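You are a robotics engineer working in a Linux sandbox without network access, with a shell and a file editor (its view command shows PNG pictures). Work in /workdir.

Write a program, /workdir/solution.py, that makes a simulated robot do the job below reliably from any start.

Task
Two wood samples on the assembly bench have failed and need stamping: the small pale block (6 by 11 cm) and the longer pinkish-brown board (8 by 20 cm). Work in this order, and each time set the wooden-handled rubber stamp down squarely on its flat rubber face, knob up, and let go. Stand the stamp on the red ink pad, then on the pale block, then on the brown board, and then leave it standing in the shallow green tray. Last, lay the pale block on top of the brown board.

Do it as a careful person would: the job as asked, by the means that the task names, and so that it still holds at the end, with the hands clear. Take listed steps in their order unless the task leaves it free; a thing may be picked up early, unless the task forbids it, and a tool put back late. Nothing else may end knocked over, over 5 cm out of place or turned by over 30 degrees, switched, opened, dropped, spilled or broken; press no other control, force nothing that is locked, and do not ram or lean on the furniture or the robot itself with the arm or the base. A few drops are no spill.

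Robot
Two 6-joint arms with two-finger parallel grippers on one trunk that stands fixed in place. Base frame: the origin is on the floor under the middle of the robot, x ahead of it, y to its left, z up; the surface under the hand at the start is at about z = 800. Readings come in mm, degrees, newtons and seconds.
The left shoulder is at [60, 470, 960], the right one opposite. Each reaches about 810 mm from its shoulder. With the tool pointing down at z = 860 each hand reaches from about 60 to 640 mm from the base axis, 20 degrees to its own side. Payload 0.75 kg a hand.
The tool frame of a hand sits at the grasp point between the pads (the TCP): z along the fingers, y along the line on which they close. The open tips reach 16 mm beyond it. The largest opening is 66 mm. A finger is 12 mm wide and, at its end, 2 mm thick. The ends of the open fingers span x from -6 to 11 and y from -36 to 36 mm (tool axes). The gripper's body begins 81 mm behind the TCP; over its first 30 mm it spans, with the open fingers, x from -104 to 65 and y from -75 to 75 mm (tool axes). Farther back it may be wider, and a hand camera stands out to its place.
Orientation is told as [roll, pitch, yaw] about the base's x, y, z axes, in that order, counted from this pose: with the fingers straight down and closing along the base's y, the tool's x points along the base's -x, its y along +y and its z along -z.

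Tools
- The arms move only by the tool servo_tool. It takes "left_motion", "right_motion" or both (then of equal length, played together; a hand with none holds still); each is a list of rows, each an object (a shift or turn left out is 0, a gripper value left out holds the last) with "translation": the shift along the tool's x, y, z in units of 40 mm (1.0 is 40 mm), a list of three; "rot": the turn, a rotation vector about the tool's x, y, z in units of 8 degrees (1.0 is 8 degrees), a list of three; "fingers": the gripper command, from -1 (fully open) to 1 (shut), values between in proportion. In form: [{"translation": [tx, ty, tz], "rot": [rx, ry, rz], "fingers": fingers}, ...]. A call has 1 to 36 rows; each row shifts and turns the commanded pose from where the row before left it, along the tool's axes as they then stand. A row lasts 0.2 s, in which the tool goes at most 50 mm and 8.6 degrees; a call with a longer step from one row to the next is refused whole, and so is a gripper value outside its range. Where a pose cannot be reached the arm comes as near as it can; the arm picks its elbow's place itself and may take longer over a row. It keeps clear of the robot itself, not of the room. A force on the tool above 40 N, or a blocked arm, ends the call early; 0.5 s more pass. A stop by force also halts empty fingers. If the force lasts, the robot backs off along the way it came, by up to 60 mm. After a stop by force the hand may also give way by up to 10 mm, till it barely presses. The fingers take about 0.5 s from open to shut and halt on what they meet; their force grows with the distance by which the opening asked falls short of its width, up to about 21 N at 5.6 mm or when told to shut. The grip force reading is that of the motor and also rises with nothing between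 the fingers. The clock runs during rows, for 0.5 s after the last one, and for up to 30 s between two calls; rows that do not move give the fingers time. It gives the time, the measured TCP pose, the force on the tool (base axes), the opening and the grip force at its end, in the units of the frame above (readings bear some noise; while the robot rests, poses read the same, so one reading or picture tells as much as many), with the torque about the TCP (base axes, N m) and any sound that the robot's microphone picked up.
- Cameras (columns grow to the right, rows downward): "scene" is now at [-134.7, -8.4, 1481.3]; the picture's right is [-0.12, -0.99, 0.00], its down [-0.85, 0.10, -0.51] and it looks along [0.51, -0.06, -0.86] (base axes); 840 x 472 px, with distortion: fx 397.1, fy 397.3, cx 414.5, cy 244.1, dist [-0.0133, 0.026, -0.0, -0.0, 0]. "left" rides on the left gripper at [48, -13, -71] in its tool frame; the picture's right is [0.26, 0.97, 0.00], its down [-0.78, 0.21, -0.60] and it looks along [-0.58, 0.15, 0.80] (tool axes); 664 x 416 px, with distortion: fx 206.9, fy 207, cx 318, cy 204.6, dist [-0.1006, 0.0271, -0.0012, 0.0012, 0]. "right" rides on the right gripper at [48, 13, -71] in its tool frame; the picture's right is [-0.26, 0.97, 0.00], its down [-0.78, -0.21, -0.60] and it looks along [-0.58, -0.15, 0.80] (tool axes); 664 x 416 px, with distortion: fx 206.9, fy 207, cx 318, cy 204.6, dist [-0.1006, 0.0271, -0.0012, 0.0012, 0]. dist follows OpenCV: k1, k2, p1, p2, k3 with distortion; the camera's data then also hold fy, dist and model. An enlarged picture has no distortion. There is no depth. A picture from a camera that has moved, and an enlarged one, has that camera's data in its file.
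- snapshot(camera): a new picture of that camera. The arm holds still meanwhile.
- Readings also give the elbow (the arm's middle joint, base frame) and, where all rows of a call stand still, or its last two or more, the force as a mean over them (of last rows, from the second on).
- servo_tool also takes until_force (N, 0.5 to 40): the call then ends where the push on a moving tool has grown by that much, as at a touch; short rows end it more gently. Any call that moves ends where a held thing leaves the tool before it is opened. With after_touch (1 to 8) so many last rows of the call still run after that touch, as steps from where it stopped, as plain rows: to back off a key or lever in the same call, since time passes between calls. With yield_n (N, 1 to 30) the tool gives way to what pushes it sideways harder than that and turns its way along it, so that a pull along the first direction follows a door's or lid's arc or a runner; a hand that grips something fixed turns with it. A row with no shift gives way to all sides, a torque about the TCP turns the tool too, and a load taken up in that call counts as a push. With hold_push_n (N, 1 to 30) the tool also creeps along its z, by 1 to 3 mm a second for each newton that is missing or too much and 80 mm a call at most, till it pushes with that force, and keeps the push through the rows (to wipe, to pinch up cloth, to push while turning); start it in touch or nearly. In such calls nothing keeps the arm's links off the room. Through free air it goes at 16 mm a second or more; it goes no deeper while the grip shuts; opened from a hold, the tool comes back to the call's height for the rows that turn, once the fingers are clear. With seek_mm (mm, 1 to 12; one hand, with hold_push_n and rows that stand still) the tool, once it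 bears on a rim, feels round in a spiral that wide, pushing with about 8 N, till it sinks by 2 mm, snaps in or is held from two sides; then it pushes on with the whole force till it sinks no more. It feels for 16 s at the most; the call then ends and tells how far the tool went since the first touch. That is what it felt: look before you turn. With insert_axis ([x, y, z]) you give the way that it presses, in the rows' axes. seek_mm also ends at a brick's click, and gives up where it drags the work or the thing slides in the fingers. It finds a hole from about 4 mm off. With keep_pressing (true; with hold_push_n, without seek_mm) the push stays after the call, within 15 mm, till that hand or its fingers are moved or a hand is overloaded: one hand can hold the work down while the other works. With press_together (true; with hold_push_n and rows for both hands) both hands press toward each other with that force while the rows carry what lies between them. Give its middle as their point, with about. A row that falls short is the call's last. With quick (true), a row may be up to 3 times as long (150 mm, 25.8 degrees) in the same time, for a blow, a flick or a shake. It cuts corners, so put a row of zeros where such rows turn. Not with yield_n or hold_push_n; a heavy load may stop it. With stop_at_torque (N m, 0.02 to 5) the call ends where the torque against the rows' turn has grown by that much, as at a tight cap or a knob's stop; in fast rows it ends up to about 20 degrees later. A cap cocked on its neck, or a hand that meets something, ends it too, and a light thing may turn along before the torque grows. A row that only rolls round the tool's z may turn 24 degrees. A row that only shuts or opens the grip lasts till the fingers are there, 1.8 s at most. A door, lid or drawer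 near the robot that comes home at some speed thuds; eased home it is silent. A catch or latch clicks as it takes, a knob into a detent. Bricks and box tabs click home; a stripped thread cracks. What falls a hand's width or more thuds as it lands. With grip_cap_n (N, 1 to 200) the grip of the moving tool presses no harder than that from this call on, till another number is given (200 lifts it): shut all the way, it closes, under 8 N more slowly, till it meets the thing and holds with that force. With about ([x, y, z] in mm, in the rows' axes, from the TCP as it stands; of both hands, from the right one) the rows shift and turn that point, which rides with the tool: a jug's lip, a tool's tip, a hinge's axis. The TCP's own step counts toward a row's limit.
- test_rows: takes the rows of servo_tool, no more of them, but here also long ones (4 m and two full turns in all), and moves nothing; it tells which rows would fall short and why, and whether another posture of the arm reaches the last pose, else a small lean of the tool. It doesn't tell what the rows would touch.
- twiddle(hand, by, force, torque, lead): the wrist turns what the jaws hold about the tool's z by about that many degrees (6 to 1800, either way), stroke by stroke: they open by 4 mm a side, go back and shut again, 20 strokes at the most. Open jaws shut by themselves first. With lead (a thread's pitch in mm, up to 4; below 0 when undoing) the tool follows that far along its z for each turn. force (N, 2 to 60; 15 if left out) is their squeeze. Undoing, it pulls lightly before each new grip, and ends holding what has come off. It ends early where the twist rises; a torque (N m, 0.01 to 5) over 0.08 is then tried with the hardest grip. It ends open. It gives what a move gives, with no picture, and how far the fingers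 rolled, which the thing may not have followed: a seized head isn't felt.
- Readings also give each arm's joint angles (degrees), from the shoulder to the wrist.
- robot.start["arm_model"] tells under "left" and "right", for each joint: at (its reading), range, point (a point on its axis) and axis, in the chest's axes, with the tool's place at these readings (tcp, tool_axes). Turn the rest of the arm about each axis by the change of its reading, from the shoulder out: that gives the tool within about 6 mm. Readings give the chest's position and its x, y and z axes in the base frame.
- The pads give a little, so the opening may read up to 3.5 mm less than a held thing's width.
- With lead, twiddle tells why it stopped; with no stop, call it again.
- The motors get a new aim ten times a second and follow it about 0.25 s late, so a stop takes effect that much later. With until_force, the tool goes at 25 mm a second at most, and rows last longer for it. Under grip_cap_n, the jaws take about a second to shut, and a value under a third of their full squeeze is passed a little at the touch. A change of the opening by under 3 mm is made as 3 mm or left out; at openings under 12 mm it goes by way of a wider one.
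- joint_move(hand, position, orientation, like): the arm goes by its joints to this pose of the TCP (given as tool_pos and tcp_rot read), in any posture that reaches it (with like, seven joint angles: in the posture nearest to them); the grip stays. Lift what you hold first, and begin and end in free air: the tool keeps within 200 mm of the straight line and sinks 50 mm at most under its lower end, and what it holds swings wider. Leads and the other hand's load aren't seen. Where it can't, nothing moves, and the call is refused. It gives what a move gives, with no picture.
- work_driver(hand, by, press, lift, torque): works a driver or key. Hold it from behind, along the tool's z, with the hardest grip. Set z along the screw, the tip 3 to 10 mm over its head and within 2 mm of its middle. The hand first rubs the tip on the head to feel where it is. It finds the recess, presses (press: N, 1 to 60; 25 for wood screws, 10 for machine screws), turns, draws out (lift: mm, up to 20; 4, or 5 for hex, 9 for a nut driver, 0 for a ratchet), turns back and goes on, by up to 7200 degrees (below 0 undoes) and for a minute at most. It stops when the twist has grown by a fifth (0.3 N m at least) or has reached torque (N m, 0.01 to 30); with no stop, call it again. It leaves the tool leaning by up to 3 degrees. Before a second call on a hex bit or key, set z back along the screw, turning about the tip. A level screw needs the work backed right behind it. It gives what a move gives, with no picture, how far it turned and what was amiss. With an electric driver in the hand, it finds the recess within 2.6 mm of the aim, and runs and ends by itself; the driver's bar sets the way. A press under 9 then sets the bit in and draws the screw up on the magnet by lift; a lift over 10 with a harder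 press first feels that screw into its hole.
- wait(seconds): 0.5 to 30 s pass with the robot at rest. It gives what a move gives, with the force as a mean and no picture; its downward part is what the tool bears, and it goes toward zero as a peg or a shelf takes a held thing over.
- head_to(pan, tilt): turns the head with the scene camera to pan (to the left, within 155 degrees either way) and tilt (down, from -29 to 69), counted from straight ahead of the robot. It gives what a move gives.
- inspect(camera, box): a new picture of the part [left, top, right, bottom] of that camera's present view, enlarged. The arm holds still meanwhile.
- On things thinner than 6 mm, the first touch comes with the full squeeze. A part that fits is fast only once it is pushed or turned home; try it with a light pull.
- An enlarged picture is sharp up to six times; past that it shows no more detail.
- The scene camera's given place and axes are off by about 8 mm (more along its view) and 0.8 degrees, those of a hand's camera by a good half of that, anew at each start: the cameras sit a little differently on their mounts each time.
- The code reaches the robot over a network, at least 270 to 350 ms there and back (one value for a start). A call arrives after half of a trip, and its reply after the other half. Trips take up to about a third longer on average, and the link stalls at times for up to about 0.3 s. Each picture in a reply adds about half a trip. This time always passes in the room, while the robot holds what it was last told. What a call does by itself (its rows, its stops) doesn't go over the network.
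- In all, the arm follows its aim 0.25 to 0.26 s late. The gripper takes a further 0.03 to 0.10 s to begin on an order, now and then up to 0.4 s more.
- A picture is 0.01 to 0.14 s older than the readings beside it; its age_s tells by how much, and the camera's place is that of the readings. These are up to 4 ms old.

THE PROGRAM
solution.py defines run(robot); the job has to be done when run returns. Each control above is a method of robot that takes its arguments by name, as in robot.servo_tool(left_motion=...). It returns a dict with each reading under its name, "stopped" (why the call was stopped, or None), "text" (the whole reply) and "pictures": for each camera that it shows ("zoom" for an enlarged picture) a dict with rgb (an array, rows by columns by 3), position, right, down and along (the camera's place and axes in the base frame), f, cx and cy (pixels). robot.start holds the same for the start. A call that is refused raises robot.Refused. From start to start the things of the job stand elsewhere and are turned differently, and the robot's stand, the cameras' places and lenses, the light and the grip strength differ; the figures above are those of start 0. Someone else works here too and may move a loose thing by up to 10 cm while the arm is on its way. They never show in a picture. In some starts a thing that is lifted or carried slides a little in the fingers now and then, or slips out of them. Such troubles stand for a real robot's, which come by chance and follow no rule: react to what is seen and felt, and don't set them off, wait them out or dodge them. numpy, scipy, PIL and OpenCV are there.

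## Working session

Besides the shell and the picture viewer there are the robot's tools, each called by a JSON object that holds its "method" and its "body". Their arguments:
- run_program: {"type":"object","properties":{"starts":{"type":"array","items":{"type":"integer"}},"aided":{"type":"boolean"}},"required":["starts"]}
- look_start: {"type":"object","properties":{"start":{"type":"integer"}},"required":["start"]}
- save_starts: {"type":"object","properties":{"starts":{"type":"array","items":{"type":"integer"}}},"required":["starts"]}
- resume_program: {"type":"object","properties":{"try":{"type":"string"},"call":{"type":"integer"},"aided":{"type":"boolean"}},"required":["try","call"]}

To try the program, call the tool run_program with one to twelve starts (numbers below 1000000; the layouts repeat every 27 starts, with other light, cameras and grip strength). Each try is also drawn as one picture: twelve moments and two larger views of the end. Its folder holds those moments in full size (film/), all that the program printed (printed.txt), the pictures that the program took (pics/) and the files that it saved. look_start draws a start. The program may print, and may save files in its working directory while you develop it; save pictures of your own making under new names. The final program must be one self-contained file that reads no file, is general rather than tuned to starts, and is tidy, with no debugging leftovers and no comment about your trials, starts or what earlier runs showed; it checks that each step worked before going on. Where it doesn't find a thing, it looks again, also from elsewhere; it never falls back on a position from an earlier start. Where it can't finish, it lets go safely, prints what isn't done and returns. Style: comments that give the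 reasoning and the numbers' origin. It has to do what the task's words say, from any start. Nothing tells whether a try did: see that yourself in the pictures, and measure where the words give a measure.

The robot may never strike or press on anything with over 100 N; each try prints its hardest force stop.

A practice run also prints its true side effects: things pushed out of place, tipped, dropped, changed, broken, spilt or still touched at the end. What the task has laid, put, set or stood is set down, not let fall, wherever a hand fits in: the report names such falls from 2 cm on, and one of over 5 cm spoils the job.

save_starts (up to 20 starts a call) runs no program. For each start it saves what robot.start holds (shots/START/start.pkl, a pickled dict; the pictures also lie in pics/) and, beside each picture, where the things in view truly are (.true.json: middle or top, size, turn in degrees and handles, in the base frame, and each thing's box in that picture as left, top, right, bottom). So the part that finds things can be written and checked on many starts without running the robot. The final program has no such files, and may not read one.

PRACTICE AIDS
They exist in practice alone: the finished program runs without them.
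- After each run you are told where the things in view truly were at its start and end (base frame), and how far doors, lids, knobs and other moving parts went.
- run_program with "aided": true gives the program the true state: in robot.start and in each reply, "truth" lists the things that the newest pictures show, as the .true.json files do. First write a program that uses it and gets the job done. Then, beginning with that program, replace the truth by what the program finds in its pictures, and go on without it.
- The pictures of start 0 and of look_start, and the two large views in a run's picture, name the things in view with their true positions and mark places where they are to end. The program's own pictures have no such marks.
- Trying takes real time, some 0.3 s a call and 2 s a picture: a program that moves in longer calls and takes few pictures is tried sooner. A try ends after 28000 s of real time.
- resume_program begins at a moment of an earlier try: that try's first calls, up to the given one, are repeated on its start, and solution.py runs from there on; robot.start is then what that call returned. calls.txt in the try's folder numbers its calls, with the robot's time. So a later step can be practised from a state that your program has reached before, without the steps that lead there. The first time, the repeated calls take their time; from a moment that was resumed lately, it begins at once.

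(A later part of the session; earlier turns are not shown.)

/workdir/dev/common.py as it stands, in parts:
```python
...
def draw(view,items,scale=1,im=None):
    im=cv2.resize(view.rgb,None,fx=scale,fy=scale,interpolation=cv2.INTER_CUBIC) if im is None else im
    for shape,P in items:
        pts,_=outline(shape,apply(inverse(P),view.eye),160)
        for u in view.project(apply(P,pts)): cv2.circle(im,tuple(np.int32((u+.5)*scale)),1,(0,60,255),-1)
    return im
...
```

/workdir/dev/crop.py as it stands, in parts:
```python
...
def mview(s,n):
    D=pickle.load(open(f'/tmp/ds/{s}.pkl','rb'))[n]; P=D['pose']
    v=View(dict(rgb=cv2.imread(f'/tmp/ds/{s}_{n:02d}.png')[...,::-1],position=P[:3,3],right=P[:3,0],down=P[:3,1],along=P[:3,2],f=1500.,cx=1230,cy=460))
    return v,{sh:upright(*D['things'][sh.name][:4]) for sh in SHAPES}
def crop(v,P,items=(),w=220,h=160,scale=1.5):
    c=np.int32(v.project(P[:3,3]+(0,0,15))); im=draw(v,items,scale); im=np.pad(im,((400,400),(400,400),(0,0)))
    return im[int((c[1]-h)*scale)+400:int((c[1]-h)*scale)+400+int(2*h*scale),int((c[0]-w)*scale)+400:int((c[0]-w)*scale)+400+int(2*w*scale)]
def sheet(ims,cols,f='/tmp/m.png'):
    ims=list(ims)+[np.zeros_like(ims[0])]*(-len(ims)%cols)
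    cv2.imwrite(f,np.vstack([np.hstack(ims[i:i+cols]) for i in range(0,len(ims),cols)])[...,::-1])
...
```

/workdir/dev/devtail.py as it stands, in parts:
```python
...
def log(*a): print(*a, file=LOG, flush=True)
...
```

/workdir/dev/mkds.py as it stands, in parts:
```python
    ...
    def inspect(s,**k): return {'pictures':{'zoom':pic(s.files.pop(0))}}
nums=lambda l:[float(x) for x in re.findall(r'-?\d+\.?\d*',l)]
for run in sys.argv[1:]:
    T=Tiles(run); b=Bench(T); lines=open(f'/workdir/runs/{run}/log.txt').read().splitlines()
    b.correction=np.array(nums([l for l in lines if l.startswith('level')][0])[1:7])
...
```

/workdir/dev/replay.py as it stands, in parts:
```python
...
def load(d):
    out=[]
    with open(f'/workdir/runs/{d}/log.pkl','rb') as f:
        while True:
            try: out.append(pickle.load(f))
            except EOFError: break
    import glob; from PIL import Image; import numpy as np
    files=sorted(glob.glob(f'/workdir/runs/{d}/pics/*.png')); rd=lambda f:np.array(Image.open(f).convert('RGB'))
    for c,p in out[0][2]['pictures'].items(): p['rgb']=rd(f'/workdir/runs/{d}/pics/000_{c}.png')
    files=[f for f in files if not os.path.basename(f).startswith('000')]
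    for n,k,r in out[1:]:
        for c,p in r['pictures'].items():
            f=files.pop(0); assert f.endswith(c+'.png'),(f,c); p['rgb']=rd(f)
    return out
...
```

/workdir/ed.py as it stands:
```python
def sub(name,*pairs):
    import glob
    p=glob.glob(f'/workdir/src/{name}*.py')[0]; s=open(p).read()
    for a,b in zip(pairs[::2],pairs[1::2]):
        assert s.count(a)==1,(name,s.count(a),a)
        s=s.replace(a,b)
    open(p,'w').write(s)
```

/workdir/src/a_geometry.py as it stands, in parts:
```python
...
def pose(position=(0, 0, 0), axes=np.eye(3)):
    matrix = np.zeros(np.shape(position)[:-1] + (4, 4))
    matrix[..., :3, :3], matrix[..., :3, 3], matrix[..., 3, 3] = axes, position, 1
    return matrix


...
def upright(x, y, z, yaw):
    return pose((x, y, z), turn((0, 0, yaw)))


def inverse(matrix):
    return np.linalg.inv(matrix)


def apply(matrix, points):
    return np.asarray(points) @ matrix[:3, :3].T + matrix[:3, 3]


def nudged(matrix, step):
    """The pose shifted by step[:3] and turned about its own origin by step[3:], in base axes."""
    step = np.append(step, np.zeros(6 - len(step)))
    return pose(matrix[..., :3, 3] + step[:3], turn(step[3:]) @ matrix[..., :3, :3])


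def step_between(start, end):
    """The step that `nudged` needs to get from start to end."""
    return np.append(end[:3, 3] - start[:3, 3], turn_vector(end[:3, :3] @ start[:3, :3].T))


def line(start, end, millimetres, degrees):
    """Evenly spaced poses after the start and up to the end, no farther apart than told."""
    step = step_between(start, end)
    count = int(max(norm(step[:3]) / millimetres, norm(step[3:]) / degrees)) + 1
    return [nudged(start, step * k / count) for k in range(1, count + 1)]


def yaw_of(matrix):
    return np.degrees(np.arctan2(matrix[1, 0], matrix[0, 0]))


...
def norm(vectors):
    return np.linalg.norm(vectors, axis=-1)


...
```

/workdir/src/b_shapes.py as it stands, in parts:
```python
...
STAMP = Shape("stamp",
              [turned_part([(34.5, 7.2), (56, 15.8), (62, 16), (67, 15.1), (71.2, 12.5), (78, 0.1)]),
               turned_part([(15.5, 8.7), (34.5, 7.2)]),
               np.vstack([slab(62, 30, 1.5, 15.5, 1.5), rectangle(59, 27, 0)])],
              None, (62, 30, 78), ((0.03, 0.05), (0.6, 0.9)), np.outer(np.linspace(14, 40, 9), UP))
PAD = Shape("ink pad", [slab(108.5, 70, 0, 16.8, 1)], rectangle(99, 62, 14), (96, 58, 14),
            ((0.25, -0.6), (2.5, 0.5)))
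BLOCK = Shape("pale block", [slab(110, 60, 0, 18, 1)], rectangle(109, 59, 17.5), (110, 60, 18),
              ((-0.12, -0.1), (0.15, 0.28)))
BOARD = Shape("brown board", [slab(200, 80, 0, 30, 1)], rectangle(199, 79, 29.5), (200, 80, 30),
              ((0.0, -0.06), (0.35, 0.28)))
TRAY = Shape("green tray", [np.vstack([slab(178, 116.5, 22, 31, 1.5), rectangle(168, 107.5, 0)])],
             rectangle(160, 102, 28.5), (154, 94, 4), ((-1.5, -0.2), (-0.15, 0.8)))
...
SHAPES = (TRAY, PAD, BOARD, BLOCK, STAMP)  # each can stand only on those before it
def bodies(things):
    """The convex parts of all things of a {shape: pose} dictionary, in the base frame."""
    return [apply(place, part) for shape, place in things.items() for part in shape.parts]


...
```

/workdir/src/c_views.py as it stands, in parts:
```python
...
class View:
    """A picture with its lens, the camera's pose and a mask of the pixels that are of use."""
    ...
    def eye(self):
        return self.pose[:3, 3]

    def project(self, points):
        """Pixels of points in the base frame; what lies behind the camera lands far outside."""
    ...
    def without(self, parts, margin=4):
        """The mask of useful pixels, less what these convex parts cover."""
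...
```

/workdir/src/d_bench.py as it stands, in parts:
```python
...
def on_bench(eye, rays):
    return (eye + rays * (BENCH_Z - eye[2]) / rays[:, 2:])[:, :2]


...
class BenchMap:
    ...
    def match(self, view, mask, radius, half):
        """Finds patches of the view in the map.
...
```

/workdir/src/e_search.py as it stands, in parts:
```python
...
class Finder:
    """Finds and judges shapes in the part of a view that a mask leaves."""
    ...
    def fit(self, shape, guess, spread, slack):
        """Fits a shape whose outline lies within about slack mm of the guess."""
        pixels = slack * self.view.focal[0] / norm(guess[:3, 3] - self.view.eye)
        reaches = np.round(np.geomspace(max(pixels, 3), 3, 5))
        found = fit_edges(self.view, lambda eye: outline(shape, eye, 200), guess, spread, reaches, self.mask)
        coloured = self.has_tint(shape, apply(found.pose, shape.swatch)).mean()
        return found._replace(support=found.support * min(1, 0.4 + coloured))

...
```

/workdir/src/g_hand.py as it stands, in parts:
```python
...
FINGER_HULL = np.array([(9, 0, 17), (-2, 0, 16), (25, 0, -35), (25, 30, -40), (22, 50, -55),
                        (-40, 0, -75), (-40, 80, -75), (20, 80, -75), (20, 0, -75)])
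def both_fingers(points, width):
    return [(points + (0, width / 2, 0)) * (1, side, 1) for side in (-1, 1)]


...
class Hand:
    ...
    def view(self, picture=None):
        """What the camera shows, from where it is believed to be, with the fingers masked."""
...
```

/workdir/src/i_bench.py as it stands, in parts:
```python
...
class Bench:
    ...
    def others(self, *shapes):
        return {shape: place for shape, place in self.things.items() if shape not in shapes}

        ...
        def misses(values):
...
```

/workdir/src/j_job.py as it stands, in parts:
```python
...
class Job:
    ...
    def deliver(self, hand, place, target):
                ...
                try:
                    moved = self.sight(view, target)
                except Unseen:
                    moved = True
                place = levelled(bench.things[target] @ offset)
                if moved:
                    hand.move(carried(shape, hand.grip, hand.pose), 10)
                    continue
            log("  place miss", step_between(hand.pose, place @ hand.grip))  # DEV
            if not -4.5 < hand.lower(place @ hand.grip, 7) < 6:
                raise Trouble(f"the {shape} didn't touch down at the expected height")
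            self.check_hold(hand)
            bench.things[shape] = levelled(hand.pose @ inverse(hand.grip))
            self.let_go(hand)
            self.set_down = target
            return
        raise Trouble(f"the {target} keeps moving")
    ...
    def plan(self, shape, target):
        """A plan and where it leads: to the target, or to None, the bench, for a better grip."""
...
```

View /tmp/m.png

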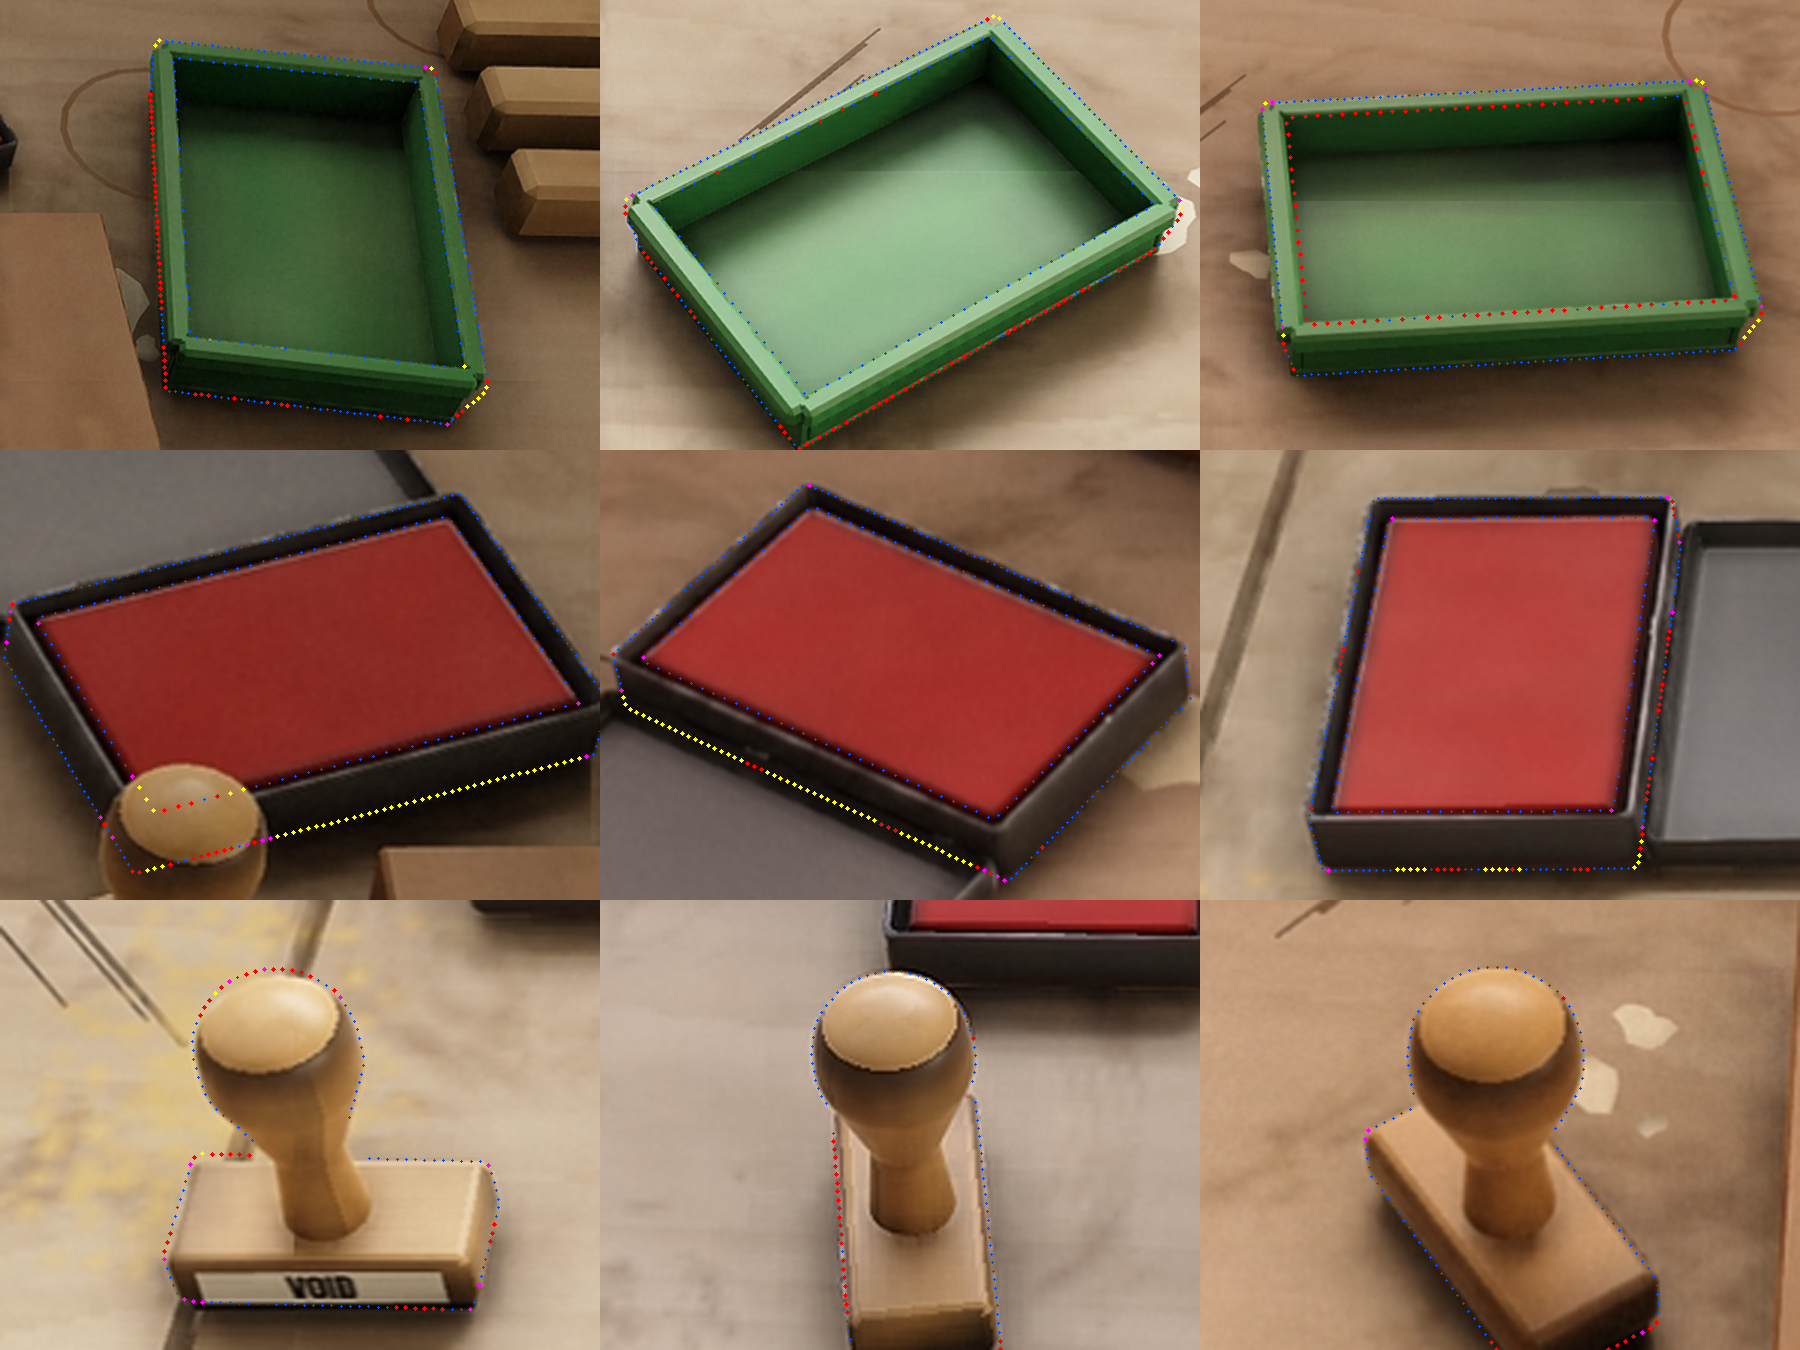

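```bash
cd /workdir && cat > dev/looks.py <<'E'
exec(open('/workdir/dev/crop.py').read())
import re
from PIL import Image
nums=lambda l:[float(x) for x in re.findall(r'-?\d+\.?\d*',l)]
def pic(f):
    d=json.load(open(f[:-4]+'.json')); d['rgb']=np.array(Image.open(f).convert('RGB')); return d
def looks(s):
    """old-format runs: yields dict(file, side, prior, error, ok, q, things, held, dump)"""
    run=f'/workdir/runs/011_start{s}'; files=sorted([f for f in glob.glob(run+'/pics/*.png') if f.endswith(('left.png','right.png'))],key=lambda f:int(os.path.basename(f).split('_')[0]))
    files=files[:2]+files[4:]; lines=open(run+'/log.txt').read().splitlines()
    given={h:pose((48,k*13,-71),Rotation.from_matrix(np.array([(-k*.26,.97,0),(-.78,-k*.21,-.6),(-.58,-k*.15,.8)]).T).as_matrix()) for h,k in (('left',-1),('right',1))}
    fix={}; err={'left':np.zeros(6),'right':np.zeros(6)}; lastq={}; things={}; out=[]; NAMES={x.name:x for x in SHAPES}; plan=None; ns=0
    for i,l in enumerate(lines):
        if l.startswith('mount'): fix[l.split()[1]]=nudged(np.eye(4),np.array(nums(l)[:6]))
        if l.startswith('survey'):
            ns+=1
            if nums(l)[5]>.7 or ns<=10: things[NAMES[l[7:l.index(' (')]]]=upright(*nums(l)[:4])
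        if l.startswith('plan'): plan=(STAMP if l.startswith('plan stamp') else BLOCK,nums(l))
        if l.startswith('  place miss'):
            sh,n=plan; dz=64 if sh is STAMP else 21.5
            things[sh]=upright(n[6],n[7],n[8]-dz,yaw_of(things[sh])+n[9]-n[4])
        if l.startswith('  look'):
            h=l.split()[1]; n=nums(l); nxt=lines[i+1]; held=plan[0] if nxt.startswith('  held') else None
            d=[x for x in lines[i+1:i+6] if 'dump' in x]
            o=dict(file=files.pop(0),side=h,prior=err[h],error=np.array(n[:6]),ok='True' in l,q=np.array(n[6:]),lastq=lastq.get(h),things=dict(things),held=held,given=given[h],mount=inverse(fix[h])@given[h],dump=nums(d[0])[0] if d else 0,plan=plan,survey=max(0,(ns-10)//5))
            err[h]=o['error']; lastq[h]=o['q']; out.append(o)
    return out
def hview(o,error=None):
    v=View(pic(o['file'])); read=v.pose@inverse(o['given']); tool=nudged(read,o['prior'] if error is None else error); v.pose=tool@o['mount']
    w={None:66,STAMP:28,BLOCK:59}[o['held']]; things=dict(o['things'])
    v.clear=v.without([apply(tool,h) for h in both_fingers(FINGER_HULL,w)])
    if o['held']:
        sh,n=o['plan']; things[sh]=upright(*tool[:2,3],tool[2,3]-(64 if sh is STAMP else 21.5),yaw_of(things[sh])+yaw_of(tool)-n[4])
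    return v,read,things
E
cat > /tmp/t.py <<'E'
exec(open('/workdir/dev/looks.py').read())
L=looks(100); v0,T=mview(100,0); M=BenchMap(v0,v0.without(bodies(T),6)); ims=[]
for o in L:
    if o['dump'] in (38,39,43,44,45,46):
        v,read,things=hview(o,np.array([-1.8,7.3,3,1.4,-.7,1.6])); mask=v.without(bodies(things))
        rays,mapped,W=M.match(v,mask,10,16); seen=on_bench(v.eye,rays@v.pose[:3,:3].T)
        im=draw(v,things.items())
        for a,b in zip(seen,mapped):
            p,q=v.project(np.append(a,800)),v.project(b); cv2.line(im,tuple(np.int32(p)),tuple(np.int32(q)),(255,0,0),1); cv2.circle(im,tuple(np.int32(p)),1,(0,255,0),-1)
        ims.append(im); print(o['dump'],o['error'],len(rays),(norm(seen-mapped[:,:2])<2.5).sum())
sheet(ims,3,'/tmp/a.png')
g=np.uint8(M.grain*120+128); g[~M.bare]=0; cv2.imwrite('/tmp/b.png',g[::-1,::-1])
a,b=cv2.imread('/tmp/a.png'),cv2.imread('/tmp/b.png'); cv2.imwrite('/tmp/m.png',np.vstack([a,np.pad(b,((0,0),(0,a.shape[1]-b.shape[1]),(0,0)))]))
E
python3 /tmp/t.py
```

```text
38.0 [-1.8  7.2  3.   1.4 -0.8  1.6] 232 118
39.0 [-6.8 13.6  1.3  0.6  1.  -1.5] 54 5
43.0 [ 6.5 12.1 -7.8  2.6 -1.2  2.2] 176 61
44.0 [-1.7  7.4  1.5  1.9  0.   2.3] 118 5
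45.0 [3.9 1.3 7.4 2.8 3.  3.8] 110 1
46.0 [ 1.  -1.9 11.5  4.1  5.1  3. ] 86 1
```

View /tmp/m.png

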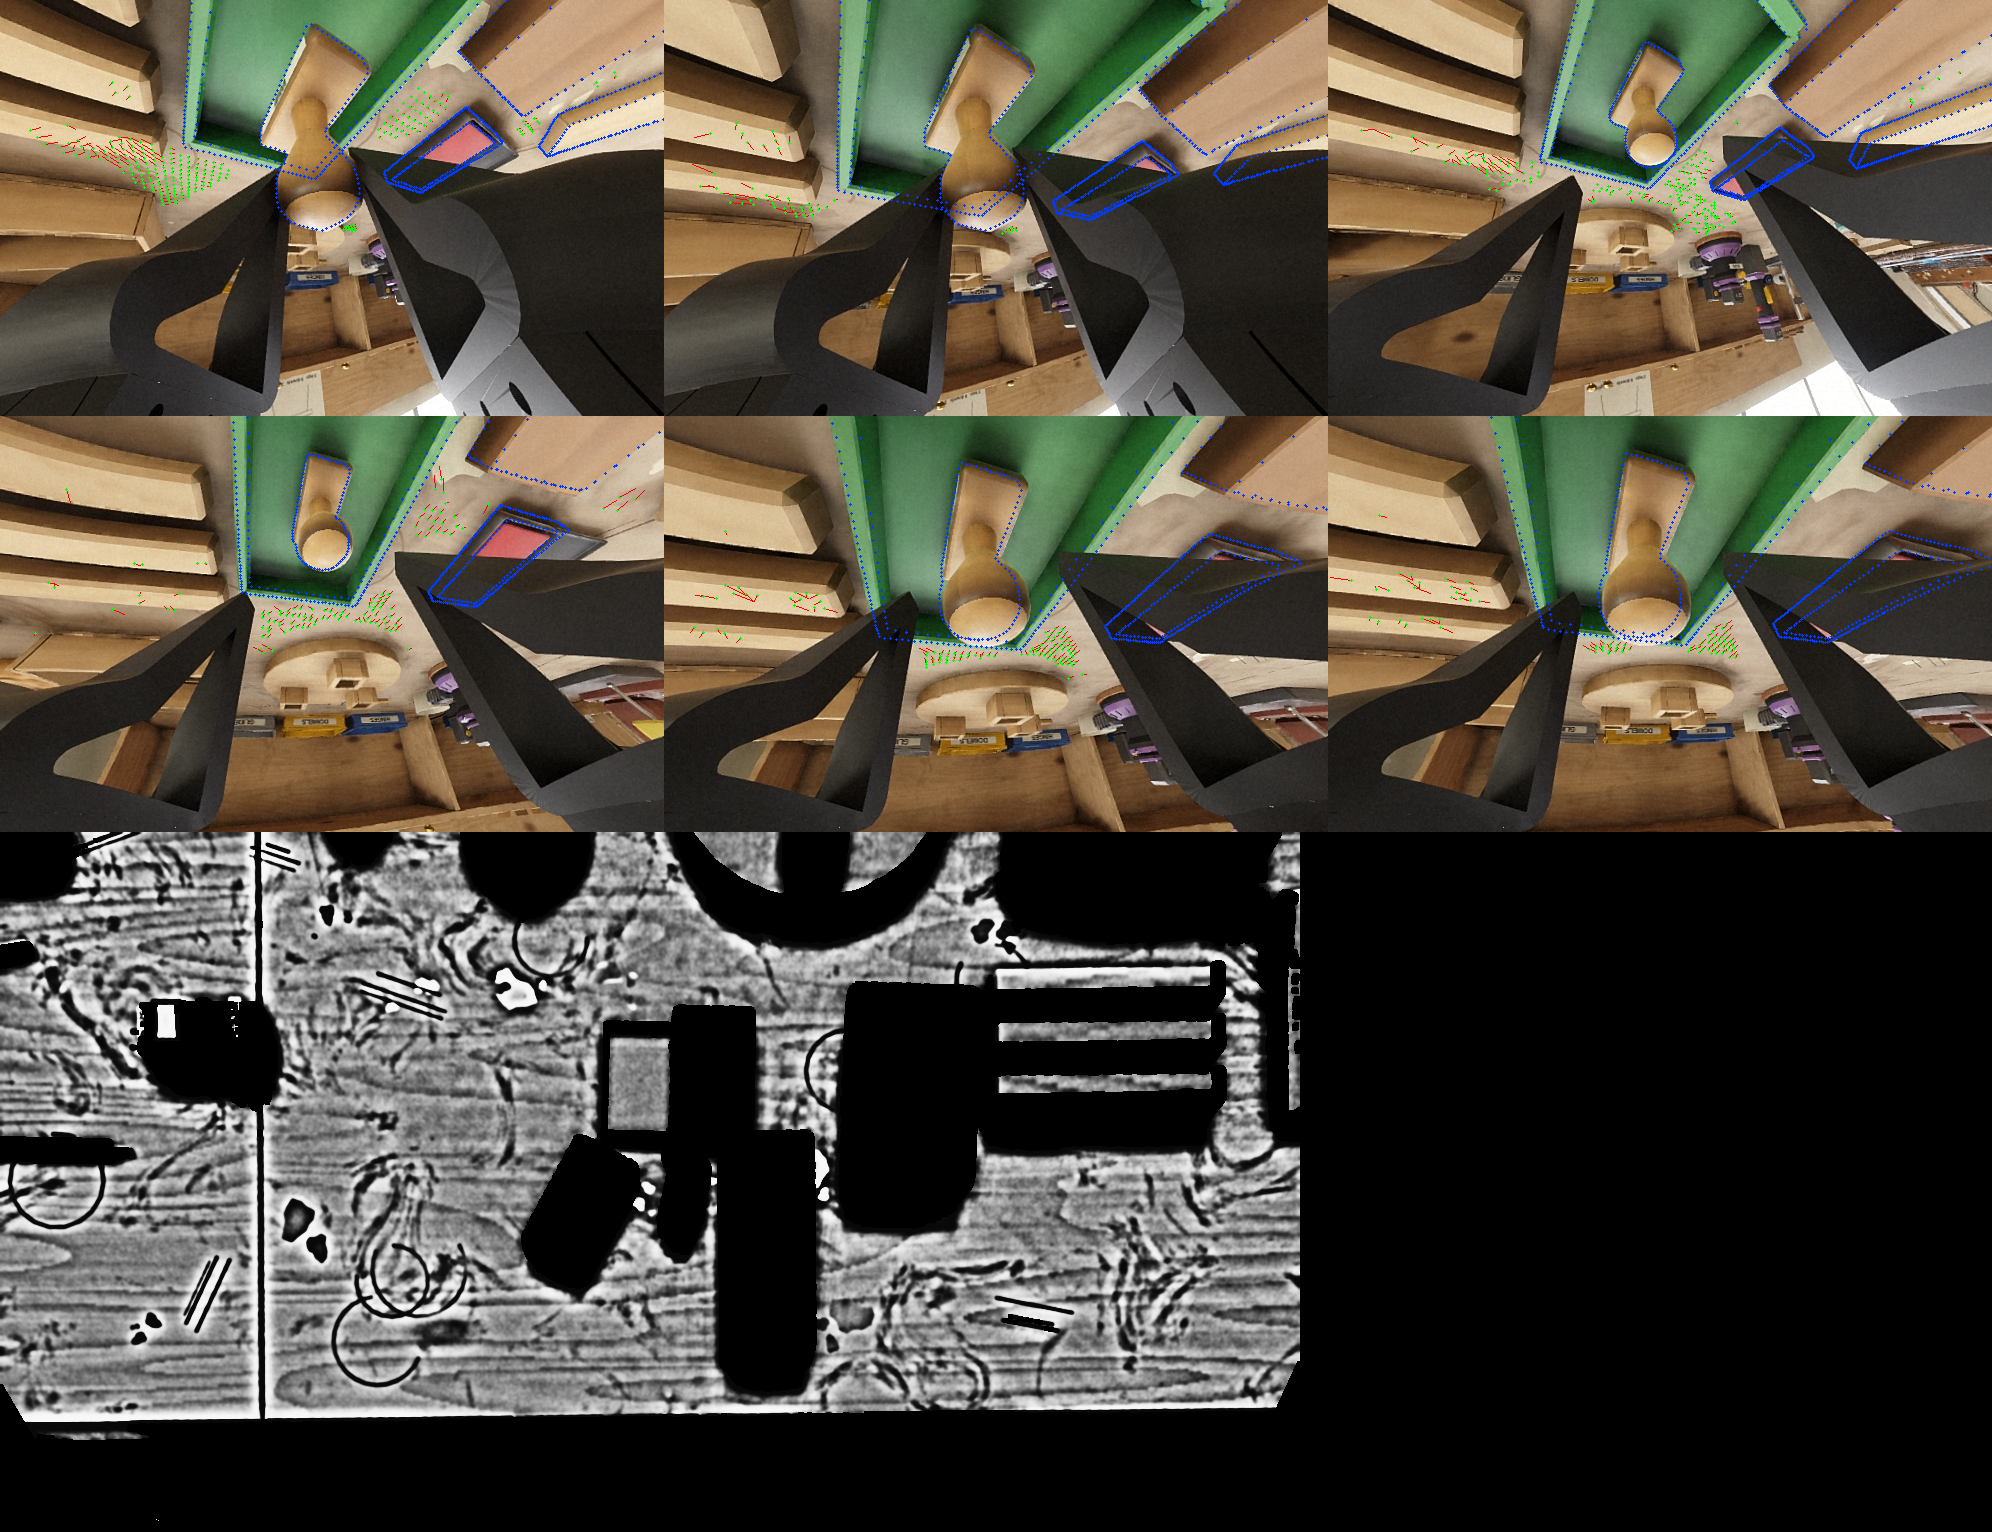

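```bash
cd /workdir && cat > /tmp/t.py <<'E'
exec(open('/workdir/dev/looks.py').read())
R=[]
for s in range(100,108):
    L=looks(s)
    for k,o in enumerate(L):
        if o['lastq'] is None: print(s,o['side'],o['error']); continue
        if s==100 and k>38: break
        d=o['error']-o['prior']; R.append((norm(o['q']-o['lastq']),norm(d[:3]),norm(d[3:])))
R=np.array(R)
for a,b in ((0,3),(3,8),(8,15),(15,25),(25,50),(50,100),(100,400)):
    r=R[(R[:,0]>=a)&(R[:,0]<b)]; print(a,b,len(r),'mm',np.percentile(r[:,1],(50,90,100)),'deg',np.percentile(r[:,2],(50,90,100)))
E
python3 /tmp/t.py
```

```text
100 left [-7.4 15.   4.5 -1.9  4.   1.4]
100 right [-5.1  7.8  3.1  1.8  0.7  2.8]
101 left [-0.5  6.4  0.6 -0.4  1.7 -0.2]
101 right [ 5.3  1.4  0.7 -2.5  0.1  2.3]
102 left [ 8.9  4.6  1.7  3.8 -6.  -3.8]
102 right [ 3.7  4.4  1.2 -0.4 -0.9  1.3]
103 left [-4.9 11.7  0.6  1.   1.3 -1.4]
103 right [-0.5  9.3 -0.1 -0.1 -0.9  4.4]
104 left [-9.4 -5.1  1.2 -0.8  0.   0.6]
104 right [-10.3  -5.8   1.1   0.1  -0.1  -1.4]
105 left [ 2.2 12.7  3.8  1.   0.  -0.9]
105 right [ 4.4 10.7  1.  -0.2 -0.8 -0.3]
106 left [7.  5.9 0.5 0.6 2.7 0.9]
106 right [11.8 -2.7  1.2 -1.3 -1.4 -1.3]
107 left [23.5 -8.9  1.  -0.3 -1.8 -0.3]
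107 right [ 18.4 -17.1   0.4  -0.2   1.8   0. ]
0 3 35 mm [0.33 0.92 1.32] deg [0.1  0.17 0.37]
3 8 62 mm [ 0.64  1.41 15.47] deg [0.14 0.37 3.99]
8 15 112 mm [ 0.77  2.5  49.21] deg [0.19 0.67 7.7 ]
15 25 32 mm [0.81 3.13 4.04] deg [0.27 1.17 1.44]
25 50 197 mm [ 1.65  4.14 12.68] deg [0.41 0.94 3.01]
50 100 153 mm [ 3.42  6.93 47.82] deg [0.85 1.87 8.22]
100 400 57 mm [ 6.43  9.72 17.26] deg [1.64 3.43 5.23]
```

```bash
cd /workdir && cp -r src dev/src_v1 && python3 - <<'E'
from ed import sub
sub('d_','''    def locate(self, view, mask):
        """Corrects the view's pose to agree with the map; False, and no change, if it can't."""
        guess = view.pose
        for radius, half''','''    def locate(self, view, mask, guess, spread):
        """Corrects the view's pose to agree with the map; False, with the pose guessed, if it can't.

        Where little bare bench shows, the pose stays within about the spread of the guess.
        """
        for radius, half''',
'''                gap = on_bench(camera[:3, 3], rays @ camera[:3, :3].T) - mapped[:, :2]
                return np.append(np.einsum("nij,nj->ni", weights, gap), step / (15, 15, 15, 4, 4, 4))

            best = least_squares(misses, step_between(guess, view.pose), loss="cauchy", f_scale=radius / 4)
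            view.pose = nudged(guess, best.x)
        else:
            agreeing = norm(best.fun[:-6].reshape(-1, 2)) < 1.5
''','''                gaps = on_bench(camera[:3, 3], rays @ camera[:3, :3].T) - mapped[:, :2]
                return np.einsum("nij,nj->ni", weights, gaps)

            def residuals(step):
                # A stray match counts for little, and every patch overlaps about 16 others.
                gaps = misses(step)
                return np.append(gaps / np.hypot(1, norm(gaps) / (radius / 2))[:, None] / np.sqrt(16), step / spread)

            step = least_squares(residuals, step_between(guess, view.pose)).x
            view.pose = nudged(guess, step)
        else:
            agreeing = norm(misses(step)) < 1.5
''')
E
cat > /tmp/reg.py <<'E'
exec(open('/workdir/dev/looks.py').read())
def locate(M,view,things,spread):
    guess=view.pose
    for _ in range(2):
        before,mask=view.pose,view.without(bodies(things))
        if not M.locate(view,mask,guess,spread): return False
        if np.all(np.abs(step_between(before,view.pose))<(3,3,3,1,1,1)): break
    return True
def probe(v,things,T,held):
    out=[]
    for sh in (TRAY,PAD,BOARD,BLOCK):
        if sh is held or norm((things[sh][:3,3]-v.eye)[:2])>130 or norm(things[sh][:3,3]-T[sh][:3,3])>2: continue
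        F=Finder(v,v.without(bodies({o:p for o,p in things.items() if SHAPES.index(o)>SHAPES.index(sh)}),10))
        f=F.fit(sh,T[sh],np.array([5,5,5,1.5,1.5,1.5]),4)
        if f.seen>.3: out.append((f.seen,f.support,step_between(T[sh],f.pose),sh.name))
    return max(out,key=lambda x:x[0]) if out else None
for s in map(int,sys.argv[1:]):
    L=looks(s); v0,T=mview(s,0); M=BenchMap(v0,v0.without(bodies(T),6)); err={'left':np.zeros(6),'right':np.zeros(6)}; lq={}; R=[]
    for k,o in enumerate(L[:50]):
        h=o['side']; v,read,things=hview(o,err[h])
        spread=np.repeat((15,4),3) if h not in lq else np.repeat((6,1.7),3)*min(1,.2+norm(o['q']-lq[h])/130)
        ok=locate(M,v,things,spread); new=step_between(read,v.pose@inverse(o['mount']))
        if ok: err[h]=new; lq[h]=o['q']
        a=probe(hview(o,new)[0],things,T,o['held']); b=probe(hview(o,o['error'])[0],things,T,o['held']); d=new-o['error']
        if a and b: R.append((a[1],b[1],norm(a[2][:3]),norm(b[2][:3]),norm(a[2][3:]),norm(b[2][3:])))
        if not ok or norm(d[:3])>2.5 or norm(d[3:])>.8: print(s,k,int(o['dump']),ok,o['ok'],new.round(1),'old',o['error'],*( ('%s new %.2f %.1f old %.2f %.1f'%(a[3],a[1],norm(a[2][:3]),b[1],norm(b[2][:3])),) if a and b else ()))
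    print(s,len(R),'support new/old, mm new/old, deg new/old',np.mean(R,0),np.max(R,0)[2:],flush=True)
E
export OMP_NUM_THREADS=1; python3 /tmp/reg.py 100 101 102 103 > /tmp/a.txt 2>&1 & python3 /tmp/reg.py 104 105 106 107 >/tmp/b.txt 2>&1; wait; cat /tmp/a.txt /tmp/b.txt | cut -c1-170
```

```text
100 22 22 True True [-2.8  5.6  4.1  1.2 -1.2  1. ] old [-0.7  3.6  3.7  1.5 -1.2  1.6]
100 37 39 False False [-3.   8.   3.   1.4 -0.6  1.7] old [-6.8 13.6  1.3  0.6  1.  -1.5] green tray new 0.85 1.8 old 0.25 2.3
100 39 41 True True [-2.7  8.5  3.1  1.5 -0.6  1.6] old [-0.3  7.9  4.2  1.1 -0.1  1.7] green tray new 0.92 2.1 old 0.94 2.0
100 40 42 True False [-2.6  8.1  2.7  1.3 -0.5  1.6] old [-0.3  7.9  4.2  1.1 -0.1  1.7] green tray new 0.87 1.8 old 0.85 2.1
100 41 43 True True [-3.   8.1  3.2  1.5 -0.6  1.7] old [ 6.5 12.1 -7.8  2.6 -1.2  2.2] green tray new 0.90 1.9 old 0.62 2.1
100 45 45 True True [-3.8  8.1  0.4  3.2  0.7  1.6] old [3.9 1.3 7.4 2.8 3.  3.8] green tray new 0.85 4.2 old 0.86 2.5
100 46 46 True True [-3.3  8.1 -0.2  3.2  0.9  1.5] old [ 1.  -1.9 11.5  4.1  5.1  3. ] green tray new 0.88 3.8 old 0.61 3.3
100 27 support new/old, mm new/old, deg new/old [0.93 0.89 1.81 1.34 0.88 0.83] [4.24 3.29 1.8  2.66]
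101 22 24 True True [ 1.7  6.3 -3.9 -2.2  0.1  2.8] old [ 4.   7.7 -5.1 -2.1  0.3  2.9] green tray new 0.94 3.7 old 0.33 2.5
101 23 25 True True [ 1.3  6.2 -2.7 -2.2  0.   2.9] old [16.1  2.8  3.2 -3.   3.5  5.1]
101 30 support new/old, mm new/old, deg new/old [0.92 0.9  1.29 0.88 0.59 0.6 ] [3.74 2.52 1.33 1.32]
102 34 support new/old, mm new/old, deg new/old [0.91 0.91 1.6  1.36 0.54 0.54] [5.51 5.44 1.6  1.6 ]
103 27 support new/old, mm new/old, deg new/old [0.95 0.95 1.22 1.16 0.51 0.51] [6.71 6.76 1.32 1.29]
104 33 support new/old, mm new/old, deg new/old [0.92 0.92 1.36 1.12 0.5  0.5 ] [3.18 2.79 1.55 1.63]
105 35 0 False False [ 3.6  9.  -0.1 -0.4 -0.9 -0.1] old [ 3.9  9.4  0.3 -0.5 -0.9 -0.2]
105 33 support new/old, mm new/old, deg new/old [0.86 0.86 1.34 1.17 0.74 0.72] [3.57 3.57 1.56 1.6 ]
106 22 support new/old, mm new/old, deg new/old [0.93 0.93 1.12 1.04 0.74 0.69] [6.64 6.69 1.5  1.48]
107 19 21 True True [ 19.3 -18.3  -2.2  -0.2   1.8  -0.2] old [ 20.2 -15.9   1.   -0.6   2.8  -0.5] green tray new 0.86 1.4 old 0.87 3.2
107 18 support new/old, mm new/old, deg new/old [0.91 0.91 1.06 0.96 0.78 0.75] [1.74 3.21 1.68 1.61]
```

```bash
cd /workdir && sed -i 's|/ np.sqrt(16), step / spread|/ 1.5, step / spread|' src/d_bench.py && export OMP_NUM_THREADS=1; python3 /tmp/reg.py 100 102 104 > /tmp/a.txt 2>&1 & python3 /tmp/reg.py 101 105 107 >/tmp/b.txt 2>&1; wait; cat /tmp/a.txt /tmp/b.txt | cut -c1-170
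```

```text
100 37 39 False False [-3.   8.   2.9  1.4 -0.7  1.6] old [-6.8 13.6  1.3  0.6  1.  -1.5] green tray new 0.86 1.8 old 0.25 2.3
100 39 41 True True [-2.7  8.4  3.   1.5 -0.6  1.6] old [-0.3  7.9  4.2  1.1 -0.1  1.7] green tray new 0.92 2.1 old 0.93 2.0
100 40 42 False False [-2.7  8.4  3.   1.5 -0.6  1.6] old [-0.3  7.9  4.2  1.1 -0.1  1.7] green tray new 0.87 2.2 old 0.85 2.1
100 41 43 True True [-3.   7.9  3.   1.6 -0.7  1.8] old [ 6.5 12.1 -7.8  2.6 -1.2  2.2] green tray new 0.92 1.6 old 0.62 2.1
100 45 45 True True [-1.1  9.2 -0.3  3.2  1.1  1.7] old [3.9 1.3 7.4 2.8 3.  3.8] green tray new 0.45 5.0 old 0.86 2.5
100 46 46 True True [-0.2  9.4 -0.5  2.9  1.1  1.8] old [ 1.  -1.9 11.5  4.1  5.1  3. ] green tray new 0.57 4.0 old 0.61 3.3
100 27 support new/old, mm new/old, deg new/old [0.91 0.89 1.79 1.34 0.79 0.83] [5.01 3.29 1.78 2.66]
102 34 support new/old, mm new/old, deg new/old [0.91 0.91 1.59 1.36 0.54 0.54] [5.56 5.44 1.61 1.6 ]
104 33 support new/old, mm new/old, deg new/old [0.92 0.92 1.37 1.12 0.5  0.5 ] [3.13 2.79 1.55 1.63]
101 23 25 True True [ 3.5  9.3 -7.9 -1.5  0.7  3.1] old [16.1  2.8  3.2 -3.   3.5  5.1]
101 30 support new/old, mm new/old, deg new/old [0.91 0.9  1.35 0.88 0.6  0.6 ] [5.51 2.52 1.33 1.33]
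105 35 0 False False [ 4.1  8.7 -0.5 -0.3 -0.9 -0. ] old [ 3.9  9.4  0.3 -0.5 -0.9 -0.2]
105 33 support new/old, mm new/old, deg new/old [0.86 0.86 1.31 1.17 0.73 0.72] [3.6  3.57 1.56 1.6 ]
107 19 21 True True [ 19.4 -17.9  -2.3  -0.4   1.8  -0.2] old [ 20.2 -15.9   1.   -0.6   2.8  -0.5] green tray new 0.86 1.4 old 0.87 3.2
107 18 support new/old, mm new/old, deg new/old [0.91 0.91 1.13 0.96 0.74 0.75] [1.72 3.21 1.67 1.61]
```

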